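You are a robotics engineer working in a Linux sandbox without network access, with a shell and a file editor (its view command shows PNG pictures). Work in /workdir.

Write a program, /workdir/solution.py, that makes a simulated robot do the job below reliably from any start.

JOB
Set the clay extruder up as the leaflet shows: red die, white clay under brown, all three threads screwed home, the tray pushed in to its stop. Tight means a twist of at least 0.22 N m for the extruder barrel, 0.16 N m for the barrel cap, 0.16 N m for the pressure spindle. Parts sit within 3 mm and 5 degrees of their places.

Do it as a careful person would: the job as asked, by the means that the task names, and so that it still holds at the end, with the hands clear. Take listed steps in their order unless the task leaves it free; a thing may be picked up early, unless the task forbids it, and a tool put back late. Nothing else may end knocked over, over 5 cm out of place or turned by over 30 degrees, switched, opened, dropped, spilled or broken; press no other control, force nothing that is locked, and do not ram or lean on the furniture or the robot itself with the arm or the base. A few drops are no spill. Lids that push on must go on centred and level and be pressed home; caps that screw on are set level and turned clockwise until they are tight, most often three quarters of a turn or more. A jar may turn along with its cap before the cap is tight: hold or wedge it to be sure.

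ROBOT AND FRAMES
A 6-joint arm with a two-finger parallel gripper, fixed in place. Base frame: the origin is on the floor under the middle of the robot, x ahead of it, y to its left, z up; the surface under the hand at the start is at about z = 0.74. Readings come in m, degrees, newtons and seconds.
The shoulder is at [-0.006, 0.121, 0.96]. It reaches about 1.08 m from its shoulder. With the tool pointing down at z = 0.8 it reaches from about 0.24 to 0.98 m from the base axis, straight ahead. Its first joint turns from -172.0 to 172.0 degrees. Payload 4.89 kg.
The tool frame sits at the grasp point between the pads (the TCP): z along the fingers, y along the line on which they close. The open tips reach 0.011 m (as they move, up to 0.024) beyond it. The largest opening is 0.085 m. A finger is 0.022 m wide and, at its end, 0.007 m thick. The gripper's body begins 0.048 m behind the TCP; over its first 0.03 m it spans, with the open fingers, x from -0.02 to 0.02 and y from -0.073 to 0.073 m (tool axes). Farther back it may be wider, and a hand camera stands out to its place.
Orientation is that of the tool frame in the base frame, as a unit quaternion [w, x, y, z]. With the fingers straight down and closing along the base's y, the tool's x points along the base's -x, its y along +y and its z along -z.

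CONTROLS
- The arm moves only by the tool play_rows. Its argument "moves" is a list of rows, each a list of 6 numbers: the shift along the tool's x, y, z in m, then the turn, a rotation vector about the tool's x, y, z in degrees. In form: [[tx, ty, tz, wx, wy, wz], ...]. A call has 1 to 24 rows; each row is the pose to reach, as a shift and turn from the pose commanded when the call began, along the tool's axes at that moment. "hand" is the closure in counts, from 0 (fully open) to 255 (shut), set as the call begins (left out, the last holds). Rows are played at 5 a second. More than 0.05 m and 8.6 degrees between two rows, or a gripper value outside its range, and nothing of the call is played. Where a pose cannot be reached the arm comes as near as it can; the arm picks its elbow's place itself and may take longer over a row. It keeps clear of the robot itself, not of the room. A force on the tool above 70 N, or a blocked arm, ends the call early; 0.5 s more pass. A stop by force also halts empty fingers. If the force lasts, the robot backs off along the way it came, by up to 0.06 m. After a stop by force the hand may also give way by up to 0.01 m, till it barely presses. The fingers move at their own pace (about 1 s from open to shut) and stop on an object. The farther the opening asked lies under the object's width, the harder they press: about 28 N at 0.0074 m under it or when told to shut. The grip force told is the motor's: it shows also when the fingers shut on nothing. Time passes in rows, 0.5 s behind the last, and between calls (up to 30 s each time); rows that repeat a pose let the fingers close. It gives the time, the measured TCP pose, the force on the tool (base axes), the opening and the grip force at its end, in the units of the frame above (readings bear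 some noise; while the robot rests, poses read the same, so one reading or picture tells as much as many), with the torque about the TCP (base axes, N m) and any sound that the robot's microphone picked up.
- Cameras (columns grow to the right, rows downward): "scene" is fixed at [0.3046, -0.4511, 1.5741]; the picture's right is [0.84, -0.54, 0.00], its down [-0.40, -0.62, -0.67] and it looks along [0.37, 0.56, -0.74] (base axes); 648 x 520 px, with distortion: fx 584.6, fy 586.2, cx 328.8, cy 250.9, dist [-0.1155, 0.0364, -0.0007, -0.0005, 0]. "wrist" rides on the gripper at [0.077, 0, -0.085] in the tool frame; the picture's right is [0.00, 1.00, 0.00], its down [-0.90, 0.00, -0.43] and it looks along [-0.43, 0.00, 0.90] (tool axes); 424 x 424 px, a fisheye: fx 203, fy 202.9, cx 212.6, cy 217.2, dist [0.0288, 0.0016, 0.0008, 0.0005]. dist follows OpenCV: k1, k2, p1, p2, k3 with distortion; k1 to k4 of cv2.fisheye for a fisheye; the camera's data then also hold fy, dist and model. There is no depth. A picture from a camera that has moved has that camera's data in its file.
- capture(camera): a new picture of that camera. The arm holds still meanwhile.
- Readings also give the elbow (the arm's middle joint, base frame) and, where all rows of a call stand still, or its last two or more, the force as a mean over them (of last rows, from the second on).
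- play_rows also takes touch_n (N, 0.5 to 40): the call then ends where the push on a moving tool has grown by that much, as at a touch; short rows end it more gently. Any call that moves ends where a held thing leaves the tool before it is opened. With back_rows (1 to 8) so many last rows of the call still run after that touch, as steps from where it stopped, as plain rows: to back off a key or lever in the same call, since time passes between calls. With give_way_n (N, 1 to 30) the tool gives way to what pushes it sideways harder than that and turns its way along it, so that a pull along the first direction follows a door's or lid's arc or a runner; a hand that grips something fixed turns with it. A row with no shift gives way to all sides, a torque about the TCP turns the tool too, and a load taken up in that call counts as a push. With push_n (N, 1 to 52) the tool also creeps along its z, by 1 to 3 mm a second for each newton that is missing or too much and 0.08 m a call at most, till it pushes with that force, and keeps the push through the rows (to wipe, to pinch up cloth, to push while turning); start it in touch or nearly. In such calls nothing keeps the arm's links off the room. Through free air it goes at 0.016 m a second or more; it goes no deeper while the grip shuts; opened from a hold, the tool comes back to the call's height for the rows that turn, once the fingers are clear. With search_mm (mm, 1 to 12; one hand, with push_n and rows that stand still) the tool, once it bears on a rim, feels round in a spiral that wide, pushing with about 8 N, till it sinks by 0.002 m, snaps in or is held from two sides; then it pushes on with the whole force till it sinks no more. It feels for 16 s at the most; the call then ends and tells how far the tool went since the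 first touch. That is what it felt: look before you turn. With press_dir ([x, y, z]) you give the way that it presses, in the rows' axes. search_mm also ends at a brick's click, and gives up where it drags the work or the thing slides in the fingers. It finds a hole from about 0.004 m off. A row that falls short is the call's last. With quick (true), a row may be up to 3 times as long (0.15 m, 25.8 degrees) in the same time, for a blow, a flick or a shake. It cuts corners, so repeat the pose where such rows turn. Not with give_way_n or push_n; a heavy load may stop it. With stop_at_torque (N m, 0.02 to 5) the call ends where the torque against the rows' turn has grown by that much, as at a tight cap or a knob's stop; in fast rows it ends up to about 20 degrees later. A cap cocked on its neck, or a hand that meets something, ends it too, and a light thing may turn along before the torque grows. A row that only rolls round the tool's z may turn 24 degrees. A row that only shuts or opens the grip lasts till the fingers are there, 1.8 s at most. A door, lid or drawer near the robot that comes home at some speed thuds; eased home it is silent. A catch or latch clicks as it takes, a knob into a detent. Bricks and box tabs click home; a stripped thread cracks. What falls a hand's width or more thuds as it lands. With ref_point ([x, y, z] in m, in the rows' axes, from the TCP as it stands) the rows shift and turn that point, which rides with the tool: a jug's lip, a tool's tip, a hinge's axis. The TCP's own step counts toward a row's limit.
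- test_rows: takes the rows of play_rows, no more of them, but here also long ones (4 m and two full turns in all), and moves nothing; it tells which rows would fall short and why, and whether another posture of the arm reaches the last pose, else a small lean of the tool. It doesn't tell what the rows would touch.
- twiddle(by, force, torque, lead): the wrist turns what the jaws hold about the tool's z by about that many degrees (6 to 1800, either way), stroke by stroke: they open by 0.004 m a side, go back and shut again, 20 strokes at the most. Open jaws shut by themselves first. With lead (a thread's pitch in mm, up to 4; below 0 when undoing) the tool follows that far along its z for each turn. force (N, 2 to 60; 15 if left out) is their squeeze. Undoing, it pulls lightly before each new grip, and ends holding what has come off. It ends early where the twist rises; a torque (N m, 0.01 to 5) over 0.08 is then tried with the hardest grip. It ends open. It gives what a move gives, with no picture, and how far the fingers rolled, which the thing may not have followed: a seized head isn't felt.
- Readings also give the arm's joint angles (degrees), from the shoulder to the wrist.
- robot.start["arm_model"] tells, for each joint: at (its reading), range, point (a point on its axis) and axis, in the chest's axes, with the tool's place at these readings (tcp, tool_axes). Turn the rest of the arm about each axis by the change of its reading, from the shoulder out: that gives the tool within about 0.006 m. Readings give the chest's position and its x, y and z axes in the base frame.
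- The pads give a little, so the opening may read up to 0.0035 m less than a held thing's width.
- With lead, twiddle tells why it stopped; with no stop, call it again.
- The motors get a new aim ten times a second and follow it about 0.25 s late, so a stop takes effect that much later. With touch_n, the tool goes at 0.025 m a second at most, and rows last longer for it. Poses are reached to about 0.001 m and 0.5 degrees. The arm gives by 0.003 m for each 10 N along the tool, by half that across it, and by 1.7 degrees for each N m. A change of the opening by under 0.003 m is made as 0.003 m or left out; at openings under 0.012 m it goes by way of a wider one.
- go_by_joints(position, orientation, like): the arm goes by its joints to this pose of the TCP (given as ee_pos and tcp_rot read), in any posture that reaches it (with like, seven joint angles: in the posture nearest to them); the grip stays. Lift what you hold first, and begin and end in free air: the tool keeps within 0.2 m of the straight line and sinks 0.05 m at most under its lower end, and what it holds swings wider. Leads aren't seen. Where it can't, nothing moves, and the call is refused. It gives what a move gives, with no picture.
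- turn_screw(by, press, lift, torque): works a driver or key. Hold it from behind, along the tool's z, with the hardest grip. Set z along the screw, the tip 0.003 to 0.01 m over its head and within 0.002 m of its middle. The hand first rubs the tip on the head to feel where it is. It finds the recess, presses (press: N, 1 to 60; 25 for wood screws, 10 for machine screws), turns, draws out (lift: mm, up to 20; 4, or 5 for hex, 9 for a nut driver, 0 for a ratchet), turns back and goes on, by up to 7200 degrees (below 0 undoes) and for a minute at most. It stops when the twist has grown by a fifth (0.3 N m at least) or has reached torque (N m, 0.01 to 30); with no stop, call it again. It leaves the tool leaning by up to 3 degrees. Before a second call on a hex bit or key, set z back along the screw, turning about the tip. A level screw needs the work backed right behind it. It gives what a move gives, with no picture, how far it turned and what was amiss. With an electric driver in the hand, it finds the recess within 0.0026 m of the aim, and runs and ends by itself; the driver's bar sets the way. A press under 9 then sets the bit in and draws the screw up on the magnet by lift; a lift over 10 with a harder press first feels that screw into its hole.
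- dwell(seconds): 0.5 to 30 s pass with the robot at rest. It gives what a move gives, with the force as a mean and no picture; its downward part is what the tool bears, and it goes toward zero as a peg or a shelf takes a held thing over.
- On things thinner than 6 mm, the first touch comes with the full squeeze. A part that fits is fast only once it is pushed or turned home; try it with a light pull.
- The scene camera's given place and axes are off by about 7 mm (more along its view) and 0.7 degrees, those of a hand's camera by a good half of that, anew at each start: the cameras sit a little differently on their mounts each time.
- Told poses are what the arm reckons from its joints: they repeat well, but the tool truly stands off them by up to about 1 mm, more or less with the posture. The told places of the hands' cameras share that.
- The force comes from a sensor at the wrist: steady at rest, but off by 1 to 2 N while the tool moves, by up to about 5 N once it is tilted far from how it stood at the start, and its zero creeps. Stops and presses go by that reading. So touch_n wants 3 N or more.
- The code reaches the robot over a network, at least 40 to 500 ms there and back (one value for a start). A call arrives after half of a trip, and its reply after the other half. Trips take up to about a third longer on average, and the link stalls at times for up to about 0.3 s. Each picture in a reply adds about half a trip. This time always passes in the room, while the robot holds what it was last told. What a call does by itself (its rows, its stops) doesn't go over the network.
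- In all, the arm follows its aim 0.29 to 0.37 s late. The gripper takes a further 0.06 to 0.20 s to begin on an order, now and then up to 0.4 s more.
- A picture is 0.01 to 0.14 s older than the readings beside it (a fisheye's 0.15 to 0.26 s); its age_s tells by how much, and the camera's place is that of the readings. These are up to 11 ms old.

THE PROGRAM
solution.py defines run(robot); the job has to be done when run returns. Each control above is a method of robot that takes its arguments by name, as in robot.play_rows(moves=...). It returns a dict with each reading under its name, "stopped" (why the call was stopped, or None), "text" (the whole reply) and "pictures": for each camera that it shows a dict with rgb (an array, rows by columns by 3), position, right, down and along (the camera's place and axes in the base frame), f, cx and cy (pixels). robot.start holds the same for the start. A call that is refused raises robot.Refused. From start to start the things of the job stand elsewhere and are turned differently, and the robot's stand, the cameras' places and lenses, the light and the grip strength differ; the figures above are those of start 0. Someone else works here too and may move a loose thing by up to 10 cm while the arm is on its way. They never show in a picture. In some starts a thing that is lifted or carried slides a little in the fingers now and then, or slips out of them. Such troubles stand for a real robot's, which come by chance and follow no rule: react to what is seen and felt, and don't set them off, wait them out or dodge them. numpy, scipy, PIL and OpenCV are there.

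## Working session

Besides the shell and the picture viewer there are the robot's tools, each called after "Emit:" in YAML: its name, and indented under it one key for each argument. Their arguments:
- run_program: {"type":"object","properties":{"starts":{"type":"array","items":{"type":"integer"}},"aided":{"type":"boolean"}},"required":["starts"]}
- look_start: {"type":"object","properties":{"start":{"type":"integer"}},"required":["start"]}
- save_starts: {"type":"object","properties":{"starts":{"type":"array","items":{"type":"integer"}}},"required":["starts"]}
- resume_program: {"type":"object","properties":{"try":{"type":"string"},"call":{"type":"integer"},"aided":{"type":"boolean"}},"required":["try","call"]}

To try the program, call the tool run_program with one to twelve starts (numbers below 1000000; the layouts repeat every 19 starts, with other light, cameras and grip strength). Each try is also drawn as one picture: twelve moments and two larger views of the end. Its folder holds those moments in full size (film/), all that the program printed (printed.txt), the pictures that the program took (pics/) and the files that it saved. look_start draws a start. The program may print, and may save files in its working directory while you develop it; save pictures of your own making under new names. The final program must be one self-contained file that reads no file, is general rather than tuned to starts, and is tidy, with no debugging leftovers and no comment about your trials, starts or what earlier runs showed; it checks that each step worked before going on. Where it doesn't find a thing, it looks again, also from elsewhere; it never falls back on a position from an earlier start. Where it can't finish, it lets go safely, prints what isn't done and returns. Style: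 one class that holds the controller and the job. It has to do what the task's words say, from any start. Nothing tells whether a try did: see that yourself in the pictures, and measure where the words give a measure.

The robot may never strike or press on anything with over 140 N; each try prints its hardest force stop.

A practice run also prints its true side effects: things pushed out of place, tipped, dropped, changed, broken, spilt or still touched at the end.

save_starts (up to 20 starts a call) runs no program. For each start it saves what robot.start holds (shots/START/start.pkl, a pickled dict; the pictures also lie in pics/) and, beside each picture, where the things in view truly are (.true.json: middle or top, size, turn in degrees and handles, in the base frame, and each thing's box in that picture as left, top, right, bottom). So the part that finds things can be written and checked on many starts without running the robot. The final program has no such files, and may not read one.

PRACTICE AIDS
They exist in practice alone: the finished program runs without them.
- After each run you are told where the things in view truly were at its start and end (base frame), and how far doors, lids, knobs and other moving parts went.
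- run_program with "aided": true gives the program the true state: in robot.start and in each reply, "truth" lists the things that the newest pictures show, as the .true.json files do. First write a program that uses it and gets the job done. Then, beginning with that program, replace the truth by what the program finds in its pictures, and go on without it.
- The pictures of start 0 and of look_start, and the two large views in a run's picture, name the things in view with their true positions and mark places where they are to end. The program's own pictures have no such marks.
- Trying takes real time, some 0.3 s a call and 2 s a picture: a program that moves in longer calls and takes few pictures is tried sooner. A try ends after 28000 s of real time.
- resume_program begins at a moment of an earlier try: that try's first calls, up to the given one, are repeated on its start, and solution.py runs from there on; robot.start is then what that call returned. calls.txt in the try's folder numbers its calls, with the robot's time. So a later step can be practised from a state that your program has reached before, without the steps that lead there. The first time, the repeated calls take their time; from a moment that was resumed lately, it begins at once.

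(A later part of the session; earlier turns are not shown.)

```bash
cd /workdir; ls; ls dev; wc -l dev/*.py; cat dev/p1_geom.py
```

```text
data
dev
pics
runs
shots
solution.py
start0
summ.py
tmp
__pycache__
base.py
build.py
data.py
e1.py
e2.py
e3.py
e4.py
explib.py
fit.py
harness.py
job.py
lg.sh
p1_geom.py
p2_vision.py
p3_job.py
t1.py
t10.py
t11.py
t2.py
t3.py
t4.py
t5.py
t6.py
t7.py
t8.py
t9.py
    77 dev/base.py
     5 dev/build.py
    41 dev/data.py
    48 dev/e1.py
    15 dev/e2.py
    28 dev/e3.py
    19 dev/e4.py
    27 dev/explib.py
   131 dev/fit.py
    27 dev/harness.py
   586 dev/job.py
   218 dev/p1_geom.py
   212 dev/p2_vision.py
   156 dev/p3_job.py
    10 dev/t1.py
     7 dev/t10.py
    13 dev/t11.py
    33 dev/t2.py
    34 dev/t3.py
    44 dev/t4.py
    28 dev/t5.py
    14 dev/t6.py
    36 dev/t7.py
    18 dev/t8.py
    10 dev/t9.py
  1837 total
"""Sets up the clay extruder in the leaflet's order.

The wrist camera is calibrated on the extruder's stand. Every part is then found by fitting a
simple solid model to the pictures, measured again in the fingers, and put in by touch.
Lengths are in metres (the models' in millimetres), angles in degrees. A pose is a 4 x 4 matrix.
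A stance of the hand is [x, y, z, yaw, tilt]: a positive tilt points the fingers toward the yaw.
"""
from itertools import product
from types import SimpleNamespace as Record

import cv2
import numpy as np
from scipy.spatial.transform import Rotation

UP = np.array([0.0, 0.0, 1.0])


# ---------------------------------------------------------------- geometry

def box(x0, x1, y0, y1, z0, z1):
    return Record(lo=np.array([x0, y0, z0]) / 1000, hi=np.array([x1, y1, z1]) / 1000, radius=0, bore=0, lobes=0)


def tube(diameter, z0, z1, bore=0, lobes=0):
    """lobes: how far six lobes stand out from the mean radius."""
    r = diameter / 2
    return Record(lo=np.array([-r, -r, z0]) / 1000, hi=np.array([r, r, z1]) / 1000,
                  radius=r / 1000, bore=bore / 2000, lobes=lobes / 1000)


def pose_at(position, yaw=0.0, pitch=0.0):
    """The pose whose z axis leans by the pitch toward the yaw."""
    pose = np.eye(4)
    cy, cp = np.cos(np.radians([yaw, pitch]))
    sy, sp = np.sin(np.radians([yaw, pitch]))
    pose[:3, :3] = [[cy * cp, -sy, cy * sp], [sy * cp, cy, sy * sp], [-sp, 0, cp]]
    pose[:3, 3] = position
    return pose


def tool_at(stance):
    return pose_at(stance[:3], stance[3], 180 - stance[4])


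def nudge(change):
    """The pose given by a shift and a rotation vector."""
    pose = np.eye(4)
    pose[:3, :3] = Rotation.from_rotvec(change[3:6], degrees=True).as_matrix()
    pose[:3, 3] = change[:3]
    return pose


def change_of(pose):
    return np.r_[pose[:3, 3], Rotation.from_matrix(pose[:3, :3]).as_rotvec(degrees=True)]


def into(pose, points):
    return (points - pose[:3, 3]) @ pose[:3, :3]


def out_of(pose, points):
    return points @ pose[:3, :3].T + pose[:3, 3]


def heading(vector):
    return np.degrees(np.arctan2(vector[1], vector[0]))


def toward(yaw):
    return np.array([np.cos(np.radians(yaw)), np.sin(np.radians(yaw)), 0.0])


def lean(pose):
    return np.degrees(np.arccos(np.clip(pose[2, 2], -1, 1)))


def wrapped(angle):
    return (angle + 180) % 360 - 180


def shifted(stance, shift):
    return stance + np.r_[shift, 0, 0]


def between(stances, step, turn):
    """Evenly spaced stances along a path, without its first."""
    way = []
    for a, b in zip(stances, stances[1:]):
        count = int(np.ceil(max(np.linalg.norm((b - a)[:3]) / step, np.linalg.norm((b - a)[3:]) / turn)))
        way += [a + (b - a) * (i + 1) / count for i in range(count)]
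    return way


def filling(solids, gap=0.006):
    """Points that fill the solids."""
    points = []
    for solid in solids:
        axes = [np.linspace(a, b, int((b - a) / gap) + 2) for a, b in zip(solid.lo, solid.hi)]
        grid = np.stack(np.meshgrid(*axes), -1).reshape(-1, 3)
        if solid.radius:
            grid[:, :2] /= np.maximum(np.hypot(grid[:, 0], grid[:, 1]) / solid.radius, 1)[:, None]
        points.append(grid)
    return np.vstack(points)


def distance(solids, points):
    """How far each point lies outside the solids; below zero inside."""
    nearest = np.full(len(points), 1.0)
    for solid in solids:
        beyond = np.maximum(solid.lo - points, points - solid.hi)
        if solid.radius:
            beyond = np.c_[np.hypot(points[:, 0], points[:, 1]) - solid.radius, beyond[:, 2]]
        outside = np.linalg.norm(np.maximum(beyond, 0), axis=1)
        nearest = np.minimum(nearest, outside + np.minimum(beyond.max(1), 0))
    return nearest


def hidden(solids, points, eye, grow=-1e-4):
    """Which points the solids hide from the eye."""
    ray = eye - points
    ray[np.abs(ray) < 1e-9] = 1e-9
    flat = (ray[:, :2] ** 2).sum(1)
    closest = -(points[:, :2] * ray[:, :2]).sum(1) / flat
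    miss = ((points[:, :2] + closest[:, None] * ray[:, :2]) ** 2).sum(1)
    blocked = np.zeros(len(points), bool)
    for solid in solids:
        a, b = (solid.lo - grow - points) / ray, (solid.hi + grow - points) / ray
        enter, leave = np.maximum(np.minimum(a, b).max(1), 0), np.minimum(np.maximum(a, b).min(1), 1)
        if solid.radius:
            half = np.sqrt(np.maximum((solid.radius + grow) ** 2 - miss, 0) / flat)
            enter, leave = np.maximum(enter, closest - half), np.minimum(leave, closest + half)
        if solid.bore:
            half = np.sqrt(np.maximum((solid.bore - grow) ** 2 - miss, 0) / flat)
            leave = np.where((enter > closest - half) & (leave < closest + half), enter, leave)
        blocked |= leave > enter
    return blocked


def outline(solids, eye, gap):
    """Points on the edges and silhouettes that show from the eye, and the edges' directions."""
    points, directions, lines = [], [], []
    for solid in solids:
        if not solid.radius:
            for k, u, v in product(range(3), (solid.lo, solid.hi), (solid.lo, solid.hi)):
                ends = np.array([solid.lo, solid.hi])
                ends[:, k - 1], ends[:, k - 2] = u[k - 1], v[k - 2]
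                lines.append(ends)
            continue
        for radius in {solid.radius, solid.bore} - {0}:
            a = np.linspace(0, 2 * np.pi, max(24, int(2 * np.pi * radius / gap)), endpoint=False)
            ring = np.c_[np.cos(a), np.sin(a), 0 * a] * (radius - solid.lobes * np.cos(6 * a))[:, None]
            along = np.roll(ring, -1, 0) - np.roll(ring, 1, 0)
            ends = np.outer([solid.lo[2], solid.hi[2]], UP)
            points += [ring + end for end in ends]
            directions += [along / np.linalg.norm(along, axis=1)[:, None]] * 2
            if radius == solid.radius < np.hypot(*eye[:2]):
                bearings = wrapped(heading((eye - ring).T) - heading(eye))
                lines += [ring[bearings.argmin()] + ends, ring[bearings.argmax()] + ends]
    for a, b in lines:
        count = int(np.linalg.norm(b - a) / gap + 0.5)
        points.append(a + np.outer((np.arange(count) + 0.5) / max(count, 1), b - a))
        directions.append(np.tile((b - a) / np.linalg.norm(b - a), (count, 1)))
    points, directions = np.vstack(points), np.vstack(directions)
    shown = ~hidden(solids, points, eye)
    return points[shown], directions[shown]


# ---------------------------------------------------------------- the hand and the kit

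LENS = np.array([0.077, 0.0, -0.085])
WRIST = [box(-20, 20, -66, 66, -85, -50), tube(84, -285, -75), box(38, 102, -15, 15, -122, -80),
         box(-58, -38, -16, 16, -132, -88)]


def tip_reach(opening):
    """How far the finger tips reach beyond the TCP: they swing forward as they close."""
    return np.sqrt(0.057 ** 2 - (opening / 2 - 0.006) ** 2) - 0.033


def fingers(opening):
    half, tip = opening * 500, tip_reach(opening) * 1000
    solids = []
    for side in (-1, 1):
        for x, inner, outer, z0, z1 in ((11, half, half + 7, tip - 38, tip),
                                        (7.5, half + 7, half + 15, tip - 40, tip - 13),
                                        (13, half + 2, half + 27, tip - 52, tip - 38),
                                        (19, half + 2, half + 31, -70, tip - 47)):
            solids.append(box(-x, x, *sorted((side * inner, side * outer)), z0, z1))
    return solids


def thing(solids, colour, rests, length=0, width=0, depth=0):
    """rests: the (pitch, height of the middle) at which it can lie; length: along its axis;
    width: between the fingers; depth: how far below its top the finger tips take it."""
    return Record(solids=solids, points=filling(solids), colour=colour, length=length / 1000,
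                  round=bool(solids[0].radius and not solids[0].lobes),
                  rests=[(pitch, z / 1000) for pitch, z in rests], width=width / 1000, depth=depth / 1000)


TRAY, DIE, BARREL, WHITE, BROWN = 'catch tray', 'red die', 'extruder barrel', 'white clay', 'brown clay'
PISTON, CAP, SPINDLE, STAND, BLOCK = 'brass piston', 'barrel cap', 'pressure spindle', 'stand', 'screw block'
KIT = {
    STAND: thing([box(-80, 50, -65, 65, 0, 4), box(-40, 40, -49, 49, 4, 60.2), tube(40, 60.2, 71.8, 36),
                  tube(36, 60.2, 68, 25.5)], 'green', [(0, 0)]),
    BLOCK: thing([box(-32, 32, -32, 32, -18, 17.5), tube(14, 17.4, 17.6)], 'wood', [(0, 18)], 36),
    TRAY: thing([box(-44, 50, -28, 28, -15, -12.7), box(-44, 50, -28, -25.4, -12.7, -3.2),
                 box(-44, 50, 25.4, 28, -12.7, -3.2), box(47.4, 50, -25.4, 25.4, -12.7, -3.2),
                 box(-50, -44, -28, 28, -15, 13.5)], 'white', [(0, 15)], 30, 56, 22),
    DIE: thing([tube(34, -3.6, 3.6)], 'red', [(0, 22.5), (0, 4.5)], 9, 34, 6),
    BARREL: thing([tube(35.8, -32.2, 49.5, 29), tube(50.8, -49.4, -32.2, 41)], 'metal',
                  [(95, 22), (0, 50)], 100, 36, 30),
    WHITE: thing([tube(25.2, -12.5, 12.5)], 'white', [(0, 14.5), (90, 12.5)], 29, 25, 15),
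    BROWN: thing([tube(25.2, -12.5, 12.5)], 'brown', [(0, 14.5), (90, 12.5)], 29, 25, 15),
    PISTON: thing([tube(27, -7.3, 7.3)], 'brass', [(0, 8.5), (90, 13.5)], 17, 27, 8),
    CAP: thing([tube(46.3, -9, 8.7, 13)], 'black', [(0, 10), (90, 23.5)], 20, 47, 16),
    SPINDLE: thing([tube(40.6, 18.3, 33.1, lobes=2.4), tube(15.7, 7.7, 18.3), tube(11.5, -27.7, 7.7),
                    tube(7.5, -34, -27.7)], 'orange', [(90, 21), (72, 15)], 68, 43, 16),
}
```

```bash
cd /workdir; cat dev/p2_vision.py
```

```text
# ---------------------------------------------------------------- pictures

CONTRAST = np.array([[0.3, 0.5, 0.2], [1.2, -1.2, 0.0], [-0.5, -0.5, 1.0]], np.float32)

# A tint is the logarithm of the brightness, of red over green and of green over blue.
TINT = np.array([[1 / 3, 1 / 3, 1 / 3], [1, -1, 0], [0, 1, -1]], np.float32)
COLOURS = {
    'table': ((-0.1, 0.0, 0.0), (0.5, 0.1, 0.13)),
    'metal': ((0.2, 0.01, -0.02), (0.95, 0.14, 0.17)),
    'white': ((0.7, 0.03, 0.04), (0.47, 0.12, 0.15)),
    'black': ((-1.6, 0.0, -0.02), (1.05, 0.25, 0.28)),
    'green': ((-0.55, -0.22, 0.16), (0.8, 0.15, 0.18)),
    'wood': ((0.2, 0.16, 0.22), (0.7, 0.11, 0.14)),
    'red': ((-0.35, 0.85, 0.1), (0.9, 0.38, 0.22)),
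    'brown': ((-0.4, 0.54, 0.36), (0.75, 0.2, 0.19)),
    'orange': ((-0.5, 0.8, 0.72), (0.9, 0.28, 0.38)),
    'brass': ((-0.3, 0.26, 0.98), (1.3, 0.22, 0.6)),
}


def project(view, points):
    local = into(view.pose, points)
    off_axis = np.hypot(local[..., 0], local[..., 1]) + 1e-12
    angle = np.arctan2(off_axis, local[..., 2])
    scale = angle * np.polyval([*view.dist[3::-1], 1], angle ** 2) / off_axis
    return local[..., :2] * scale[..., None] * view.focal + view.centre


def sample(image, pixels, how=cv2.INTER_LINEAR):
    flat = pixels.reshape(-1, 2).astype(np.float32)
    padded = np.vstack([flat, np.zeros((512 - len(flat) % 512, 2), np.float32)]).reshape(-1, 512, 2)
    values = cv2.remap(image, padded, None, how, borderMode=cv2.BORDER_REPLICATE)
    return values.reshape((-1,) + image.shape[2:])[:len(flat)].reshape(pixels.shape[:-1] + image.shape[2:])


def shows(view, points, others=()):
    """Which points lie in the picture, hidden neither by the hand nor by other things."""
    eye = view.pose[:3, 3]
    shown = np.linalg.norm(project(view, points) - view.centre, axis=1) < 0.465 * min(view.image.shape[:2])
    shown &= ~hidden(view.hand, into(view.tool, points), into(view.tool, eye), 0.0015)
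    for name, pose in others:
        shown &= ~hidden(KIT[name].solids, into(pose, points), into(pose, eye))
    return shown


def edge_marks(view, solids, pose, gap, others=()):
    """The model's edge points that the view shows: in the model, in the picture, their normals there."""
    points, directions = outline(solids, into(pose, view.pose[:3, 3]), gap)
    shown = shows(view, out_of(pose, points), others)
    points, directions = points[shown], directions[shown]
    pixels = project(view, out_of(pose, points))
    along = (project(view, out_of(pose, points + 1e-4 * directions)) - pixels) * gap / 1e-4
    spacing = np.linalg.norm(along, axis=1) + 1e-9
    return Record(points=points, pixels=pixels, normals=along[:, ::-1] * (1, -1) / spacing[:, None],
                  weights=np.minimum(spacing / 2.5, 1))


def nearest_edges(view, marks, span):
    """For each mark, how far along its normal the picture has an edge that runs its way, and the contrast."""
    steps = np.arange(-span - 1.5, span + 1.51, 0.5)
    normals = marks.normals[:, None, None]
    pixels = (marks.pixels[:, None, None] + steps[:, None, None] * normals
              + np.array([[-1], [0], [1]]) * normals[..., ::-1] * (1, -1))
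    strips = sample(view.image, pixels, cv2.INTER_CUBIC)
    slopes = np.linalg.norm((strips[:, 4:] - strips[:, :-4]).mean(2), axis=2)
    askew = np.linalg.norm(strips[:, 3:-3, 2] - strips[:, 3:-3, 0], axis=2)
    before, here, after, steps = slopes[:, :-2], slopes[:, 1:-1], slopes[:, 2:], steps[3:-3]
    merit = np.sqrt(here) * (here >= before) * (here > after) * (askew < 0.7 * here) * np.exp(-(steps / span) ** 2)
    best = np.arange(len(merit)), merit.argmax(1)
    bend = np.minimum(before[best] - 2 * here[best] + after[best], -1e-6)
    found = merit[best] > 0
    return found * (steps[best[1]] + 0.25 * (before[best] - after[best]) / bend), found * here[best]


def fit(views, solids, place, freedom, spans=(5, 4, 3, 2, 2, 1.5, 1.5), gap=0.0015, others=()):
    """Fits a model's edges to the views. place(x) gives the model's pose for the unknowns x, which
    start at zero and are expected within the freedom. support is the share of edges borne out."""
    freedom = np.array(freedom, float)
    x = np.zeros(len(freedom))
    for span in spans:
        pose = place(x * freedom)
        marks = [edge_marks(view, solids, pose, gap, others) for view in views]
        offsets, contrasts = np.hstack([nearest_edges(view, m, span) for view, m in zip(views, marks)])
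        spacing = np.concatenate([m.weights for m in marks])
        weights = spacing * np.clip((contrasts - 0.04) / 0.15, 0, 1)
        slopes = []
        for change in np.eye(len(x)) * 1e-3:
            moved = place((x + change) * freedom)
            slopes.append(np.concatenate([((project(view, out_of(moved, m.points)) - m.pixels) * m.normals).sum(1)
                                          for view, m in zip(views, marks)]) / 1e-3)
        slopes, step = np.array(slopes), np.zeros(len(x))
        for _ in range(8):
            errors = offsets - step @ slopes
            trust = 4 * weights / (1 + (errors / (0.3 * span)) ** 2) ** 2
            step = np.linalg.solve(slopes * trust @ slopes.T + np.eye(len(x)), slopes @ (trust * offsets) - x)
        x += step
    borne_out = spacing @ ((np.abs(errors) < 1) & (contrasts > 0.06))
    return Record(x=x * freedom, pose=place(x * freedom), support=borne_out / max(spacing.sum(), 10))


def fit_pose(views, solids, pose, freedom, axes=np.eye(3), **options):
    """Refines a pose by a shift and a turn about its origin, both along the given axes."""
    frame = np.eye(4)
    frame[:3, :3], frame[:3, 3] = axes, pose[:3, 3]
    rest = np.linalg.inv(frame) @ pose
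    return fit(views, solids, lambda x: frame @ nudge(x) @ rest, freedom, **options)


def make_view(picture, tool, opening, mount):
    """A wrist picture with its colours taken relative to the grey of the table."""
    rgb = np.asarray(picture['rgb'], np.float32)
    pixels = rgb[:len(rgb) * 2 // 3].reshape(-1, 3)
    grey = pixels[(pixels.mean(1) > 35) & (np.ptp(pixels, axis=1) < 0.3 * pixels.mean(1))]
    rgb = rgb / np.float32(np.percentile(grey, 45, axis=0) if len(grey) else 100)
    told = pose_at(picture['position'])
    told[:3, :3] = Rotation.from_matrix(np.c_[picture['right'], picture['down'], picture['along']]).as_matrix()
    return Record(image=rgb @ CONTRAST.T, tint=np.log(cv2.blur(rgb, (2, 2)) * 0.95 + 0.05) @ TINT.T,
                  told=told, pose=told @ nudge(mount), tool=tool, hand=fingers(opening) + WRIST[:2],
                  dist=np.array(picture['dist'], float), focal=np.array([picture['f'], picture['fy']]),
                  centre=np.array([picture['cx'], picture['cy']]))


def likeness(tints, colour):
    middle, spread = COLOURS[colour]
    return np.exp(-0.5 * (((tints - middle) / spread) ** 2).sum(-1) ** 2)


def colour_match(views, name, pose, others=()):
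    """How well the thing's colour shows on its main body, and not round about it."""
    kit, middle = KIT[name], (KIT[name].solids[0].lo + KIT[name].solids[0].hi) / 2
    body = filling(kit.solids[:1], 0.004) - middle
    inside, around = [], []
    for view in views:
        eye, near = into(pose, view.pose[:3, 3]), middle + 1.6 * body
        beside = near[~hidden(kit.solids, 2 * near - eye, eye, 0.002)]
        for tints, points in ((inside, out_of(pose, middle + 0.8 * body)), (around, out_of(pose, beside))):
            tints += list(likeness(sample(view.tint, project(view, points[shows(view, points, others)])), kit.colour))
    return np.mean(inside or 0) * (1 - np.mean(around or 0) * (kit.colour != 'metal'))


def examine(views, name, guess, others=()):
    """Fits a resting thing's pose to the nearest views that show it; score says how well it agrees."""
    views = sorted((view for view in views if shows(view, guess[None, :3, 3], others)[0]),
                   key=lambda view: np.linalg.norm(view.pose[:3, 3] - guess[:3, 3]))[:4]
    if len(views) < 2:
        return Record(pose=guess, score=0.0)
    lying, yaw = abs(guess[2, 2]) < 0.9, heading(guess[:3, 1]) - 90
    found = fit(views, KIT[name].solids, lambda x: pose_at(guess[:3, 3] + x[:3], yaw + x[4], lean(guess) + x[3]),
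                [0.005, 0.005, 0.003, 3 * lying, 5 * (lying or not KIT[name].round)], gap=0.002, others=others)
    return Record(pose=found.pose, score=found.support * colour_match(views, name, found.pose, others) ** 0.7)


def overhead(views, grid, colour):
    """Maps over a level grid, mostly from the steepest views: the colour's likeness, and the
    strength and direction of edges (as the cosine and sine of twice their angle)."""
    maps, total = 0, 1e-9
    for view in views:
        pixels, ray = project(view, grid), view.pose[:3, 3] - grid
        shown = shows(view, grid[::4, ::4].reshape(-1, 3)).reshape(grid[::4, ::4].shape[:2])
        shown = cv2.resize(cv2.erode(np.float32(shown), np.ones((3, 3))), grid.shape[1::-1])
        weight = (shown * (ray[..., 2] / np.linalg.norm(ray, axis=2)) ** 12)[..., None]
        dx, dy = np.gradient(cv2.GaussianBlur(sample(view.image, pixels), (0, 0), 0.6), axis=(0, 1))
        edges = np.dstack([(dy * dy - dx * dx).sum(2), (-2 * dx * dy).sum(2)])
        edges /= (dx * dx + dy * dy).sum(2)[..., None] + 0.04 ** 2
        maps = maps + weight * np.dstack([likeness(sample(view.tint, pixels), colour), edges])
        total = total + weight
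    return cv2.GaussianBlur(np.float32(maps / total), (0, 0), 0.8)


def proposals(views, name, area, pitch, height, others, count=4):
    """The likeliest poses of a thing that rests at this pitch, its middle at this height."""
    kit, cell = KIT[name], 0.0025
    level = height + (kit.solids[0].hi[2] * 0.6 if pitch == 0 else 0)
    grid = np.dstack(np.meshgrid(np.arange(*area[0], cell), np.arange(*area[1], cell), level, indexing='ij'))
    maps, free = overhead(views, grid, kit.colour), np.ones(grid.shape[:2])
    for other, pose in others:
        if other != STAND:
            covered = np.int32((out_of(pose, KIT[other].points) - grid[0, 0])[:, 1::-1] / cell)
            cv2.fillConvexPoly(free, cv2.convexHull(covered), 0)

    def under(layer, points, weights):
        cells = np.round(points[:, :2] / cell).astype(int)
        kernel = np.zeros(2 * np.abs(cells).max(0) + 1, np.float32)
        np.add.at(kernel, tuple((cells + np.abs(cells).max(0)).T), weights)
        return cv2.filter2D(maps[..., layer], -1, kernel, borderType=cv2.BORDER_CONSTANT)

    yaws = [0] if kit.round and pitch % 180 == 0 else range(0, 360, 8)
    points, directions = outline(kit.solids, into(pose_at([0, 0, 0], 0, pitch), 5 * UP), cell / 2)
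    body, scores = filling(kit.solids[:1], cell), []
    for yaw in yaws:
        pose = pose_at([0, 0, 0], yaw, pitch)
        x, y, _ = out_of(pose, directions).T
        edges = under(1, out_of(pose, points), x * x - y * y) + under(2, out_of(pose, points), 2 * x * y)
        scores.append(free * np.maximum(edges, 0) * under(0, out_of(pose, body), 1 / len(body)) / (x * x + y * y).sum())
    scores, poses = np.array(scores), []
    for _ in range(count):
        turn, i, j = np.unravel_index(scores.argmax(), scores.shape)
        if scores[turn, i, j] > 0.02:
            poses.append(pose_at([*grid[i, j, :2], height], yaws[turn], pitch))
        alike = np.abs(wrapped(np.array(yaws) - yaws[turn])) < 25
        scores[alike, max(i - 4, 0):i + 5, max(j - 4, 0):j + 5] = 0
    return poses


def search(views, name, area, table, others=()):
    """The best fitting pose of a thing that rests anywhere in the area, with its score."""
    guesses = [guess for pitch, height in KIT[name].rests
               for guess in proposals(views, name, area, pitch, table + height, others)]
    return max((examine(views, name, guess, others) for guess in guesses),
               key=lambda found: found.score, default=Record(pose=None, score=0.0))
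```

```bash
cd /workdir; cat dev/p3_job.py; cat dev/build.py; cat dev/harness.py; cat dev/lg.sh
```

```text
# ---------------------------------------------------------------- the controller and the job

class ExtruderJob:
    """Raises RuntimeError wherever a step goes wrong; the step is then tried anew."""

    def __init__(self, robot):
        self.robot = robot
        self.now = robot.start
        self.aim = self.tool()
        self.table = 0.74
        self.mount = np.zeros(6)
        self.places = {}
        self.clutter = np.zeros((0, 3))
        self.held = None
        self.in_hand = np.eye(4)
        model = robot.start['arm_model']
        joints = np.array(model['point'])
        side = toward(model['at'][0] + 90)
        in_plane = joints - np.outer((joints - joints[0]) @ side, side)
        on_tool = np.array(model['tcp']) - joints[5]
        along_tool = on_tool @ model['axis'][6]
        self.arm = Record(base=joints[0] + robot.start['chest position'], offset=(joints[5] - joints[0]) @ side,
                          upper=np.linalg.norm(in_plane[3] - in_plane[1]),
                          fore=np.linalg.norm(in_plane[4] - in_plane[3]),
                          wrist=np.sqrt(on_tool @ on_tool - along_tool ** 2), tool=along_tool)

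    # ------------------------------------------------------------ moving

    def tool(self):
        pose = pose_at(self.now['ee_pos'])
        pose[:3, :3] = Rotation.from_quat(np.roll(self.now['tcp_rot'], -1)).as_matrix()
        return pose

    def stance(self):
        """The stance that the arm is aiming at."""
        aim, joints = self.aim, self.now['joint angles']
        roughly = joints[0] - joints[6]
        yaw = roughly + wrapped(heading(aim[:3, 1]) - 90 - roughly)
        return np.r_[aim[:3, 3], yaw, np.degrees(np.arctan2(aim[:3, 2] @ toward(yaw), -aim[2, 2]))]

    def play(self, rows, **options):
        """Plays rows and keeps track of the aim, about which the measured poses scatter."""
        self.now = self.robot.play_rows(moves=[[float(value) for value in row] for row in rows], **options)
        self.aim = self.aim @ nudge(rows[-1])
        error = change_of(np.linalg.inv(self.aim) @ self.tool())
        followed = not self.now['stopped'] and np.linalg.norm(error[:3]) < 0.0015 and np.linalg.norm(error[3:]) < 1
        self.aim = self.aim @ nudge(error * (0.25 * np.any(rows) if followed else 1))
        if self.held and self.now['grip_width'] < KIT[self.held].width - 0.006:
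            name, self.held = self.held, None
            raise RuntimeError(f'the {name} slipped out of the fingers')

    def move(self, *stances, step=0.04, **options):
        """Goes along straight lines. Tells whether it got there; only an awaited touch may stop it."""
        way = between([self.stance(), *stances], step, 7.5)
        for first in range(0, len(way), 23):
            rows = [change_of(np.linalg.inv(self.aim) @ tool_at(stance)) for stance in way[first:first + 23]]
            self.play(rows + rows[-1:], **options)
            if self.now['stopped'] and 'touch_n' in options:
                return False
            if self.now['stopped'] or 'out of reach' in self.now['text']:
                raise RuntimeError(f"the arm stopped short ({self.now['stopped'] or 'out of reach'})")
        return True

    def open_to(self, opening):
        self.held = None
        self.play([np.zeros(6)] * 2, hand=int(np.clip(round((0.085 - opening) * 3000), 0, 255)))

    def capture(self):
        picture = self.robot.capture(camera='wrist')['pictures']['wrist']
        return make_view(picture, self.tool(), self.now['grip_width'], self.mount)

    # ------------------------------------------------------------ keeping clear

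    def posture(self, stance):
        """The arm's links from the elbow to the tool's axis, or None where it doesn't reach easily."""
        arm, tool = self.arm, tool_at(stance)
        wrist = tool[:3, 3] - arm.tool * tool[:3, 2] - arm.base
        if np.hypot(*wrist[:2]) < 0.22:
            return None
        swing = heading(wrist) - np.degrees(np.arcsin(arm.offset / np.hypot(*wrist[:2])))
        out, side = toward(swing), toward(swing + 90)
        link = np.cross(tool[:3, 2], side)
        if not -0.8 < tool[:3, 2] @ side < 0.94:
            return None
        link /= np.linalg.norm(link)
        knuckle = wrist - arm.wrist * link
        fore_end = knuckle - arm.offset * side
        cosine = (fore_end @ fore_end - arm.upper ** 2 - arm.fore ** 2) / (2 * arm.upper * arm.fore)
        bend = np.arccos(np.clip(cosine, -1, 1))
        rise = (np.arctan2(fore_end @ out, fore_end[2])
                - np.arctan2(arm.fore * np.sin(bend), arm.upper + arm.fore * np.cos(bend)))
        flex = np.degrees(rise + bend + np.arctan2(link[2], link @ out))
        roll = np.degrees(np.arctan2(-tool[:3, 0] @ np.cross(tool[:3, 2], link), -tool[:3, 0] @ link))
        roll = swing - stance[3] + wrapped(roll - swing + stance[3])
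        if not (14 < np.degrees(bend) < 150 and 0 < flex < 250 and abs(roll) < 172):
            return None
        elbow = arm.upper * (np.sin(rise) * out + np.cos(rise) * UP)
        return arm.base + np.array([elbow, fore_end, knuckle, wrist])

    def obstacles(self, *apart_from):
        return np.vstack([self.clutter] + [out_of(pose, KIT[name].points) for name, pose in self.places.items()
                                           if name not in apart_from])

    def clearance(self, stance, opening, obstacles, load=None):
        """The least gap between the robot, with its load, and the obstacles; -1 out of reach."""
        links = self.posture(stance)
        if links is None:
            return -1.0
        tool = tool_at(stance)
        local = into(tool, obstacles)
        near = local[(np.abs(local - (0.02, 0, -0.1)) < (0.14, 0.12, 0.23)).all(1)]
        corners = out_of(tool, np.array([c for solid in WRIST for c in product(*zip(solid.lo, solid.hi))]))
        gaps = [0.03, corners[:, 2].min() - self.table, links[:, 2].min() - 0.06 - self.table,
                distance(fingers(opening) + WRIST, near).min(initial=1)]
        if load:
            gaps.append(distance(KIT[load[0]].solids, into(load[1], near)).min(initial=1))
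        high = obstacles[obstacles[:, 2] > links[:, 2].min() - 0.09]
        for a, b in zip(links, links[1:]):
            share = np.clip((high - a) @ (b - a) / ((b - a) @ (b - a)), 0, 1)
            gaps.append(np.linalg.norm(high - a - np.outer(share, b - a), axis=1).min(initial=1) - 0.06)
        return min(gaps)

    def load(self):
        return (self.held, self.in_hand) if self.held else None

    def travel(self, goal):
        """Goes to a stance in free air by the lowest way that keeps clear of everything."""
        start, obstacles, opening = self.stance(), self.obstacles(), self.now['grip_width']
        ends = min(self.clearance(stance, opening, obstacles, self.load()) for stance in (start, goal))
        carried = out_of(self.in_hand, KIT[self.held].points) if self.held else np.array([[0, 0, 0.03]])

        def free(path, margin):
            return all(self.clearance(stance, opening, obstacles, self.load()) > margin
                       and out_of(tool_at(stance), carried)[:, 2].min() - self.table > margin
                       for stance in between(path, 0.015, 6))

        if np.linalg.norm((goal - start)[:3]) < 0.12 and free([start, goal], min(0.015, max(ends - 0.002, 0.006))):
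            return self.move(goal)
        for margin, rise, back, detour in product((0.02, 0.008), np.arange(0, 0.3, 0.03), (0, 0.07), (0, 0.2)):
            height = min(start[2], goal[2]) + rise
            first, last = (shifted(s, max(height - s[2], 0) * UP - back * toward(heading(s))) for s in (start, goal))
            middle = (first + last) / 2
            middle = shifted(middle, -detour * toward(heading(middle))) * (1, 1, 1, 1, not detour)
            way = [first, middle, last] if detour else [first, last]
            ramp = min(max(ends, -0.003) - 0.003, margin)
            if free(way, margin) and free([start, first], ramp) and free([last, goal], ramp):
                return self.move(*way, goal)
        raise RuntimeError('no clear way for the arm')

    def viewpoint(self, target, reach, yaw, tilt=0, lead=8):
        """The stance from which the camera sees the target at this reach, lead degrees off the tool's z."""
        axes = tool_at([0, 0, 0, yaw, tilt])[:3, :3]
        ray = np.array([-np.sin(np.radians(lead)), 0, np.cos(np.radians(lead))])
        return np.r_[target - axes @ (reach * ray + LENS), yaw, tilt]
import sys
src=''.join(open(f'/workdir/dev/{p}.py').read() for p in('p1_geom','p2_vision','p3_job'))
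open('/workdir/dev/job.py','w').write(src)
if sys.argv[1]=='final': open('/workdir/solution.py','w').write(src)
else: open('/workdir/solution.py','w').write(src+"\nimport sys; sys.path.insert(0,'/workdir/dev')\nfrom harness import *\n"+open(f'/workdir/dev/{sys.argv[1]}.py').read())
"""dev-only: logs calls, saves views and state"""
import pickle, numpy as np, time, cv2
np.set_printoptions(precision=4,suppress=True,linewidth=220)
LOG=open('log.txt','a',buffering=1)
def say(*a): print(*a,file=LOG)
class Spy:
    def __init__(s,r): s.r=r; s.start=r.start; s.Refused=r.Refused; s.n=0; s.truth={}; s.last=r.start; s.note(r.start)
    def note(s,o):
        for t in o.get('truth') or []: s.truth[t['name']]=t
    def __getattr__(s,name):
        f=getattr(s.r,name)
        def g(**k):
            o=f(**k); s.n+=1; s.note(o)
            if name=='capture':
                pickle.dump(dict(read={a:b for a,b in s.last.items() if a not in('pictures','truth')},truth=o.get('truth'),cam=k['camera'],pic={a:b for a,b in o['pictures'][k['camera']].items() if a!='rgb'},png=cv2.imencode('.png',np.asarray(o['pictures'][k['camera']]['rgb'],np.uint8))[1]),open(f'pics/{s.n:03d}.pkl','wb'))
                say(s.n,'capture'); return o
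            if name=='test_rows': say(s.n,name,o['text']); return o
            s.last=o
            std=('time','ee_pos','tcp_rot','wrist_force','torque:','grip_width','finger_force','joint angles','elbow','joints allow','chest')
            extra=[l for l in o['text'].split('\n') if not l.startswith(std)]
            say(s.n,name[:4],len(k.get('moves',[])),{a:(round(b,3) if isinstance(b,float) else b) for a,b in k.items() if a!='moves'} or '','t',o['time'],o['ee_pos'],'j6',o['joint angles'][6],'F',o['wrist_force'],o['torque'],'w',o['grip_width'],o['finger_force'],*extra)
            return o
        return g
def save(job,tag):
    pickle.dump({k:v for k,v in job.__dict__.items() if k not in('robot','now')},open(f'state_{tag}.pkl','wb')); say('== state',tag,'after call',job.robot.n)
def restore(cls,robot,path):
    job=cls.__new__(cls); job.__dict__.update(pickle.load(open(path,'rb'))); job.robot=robot; job.now=robot.start; job.aim=job.tool(); return job
#!/bin/bash
d=${1:-$(ls -d /workdir/runs/* | tail -1)}; echo $d; sed 's/mean force: \[[^]]*\]//; s/the force on the tool changed.*//' $d/log.txt | grep -v 'capture$' | cut -c1-${W:-240}
```

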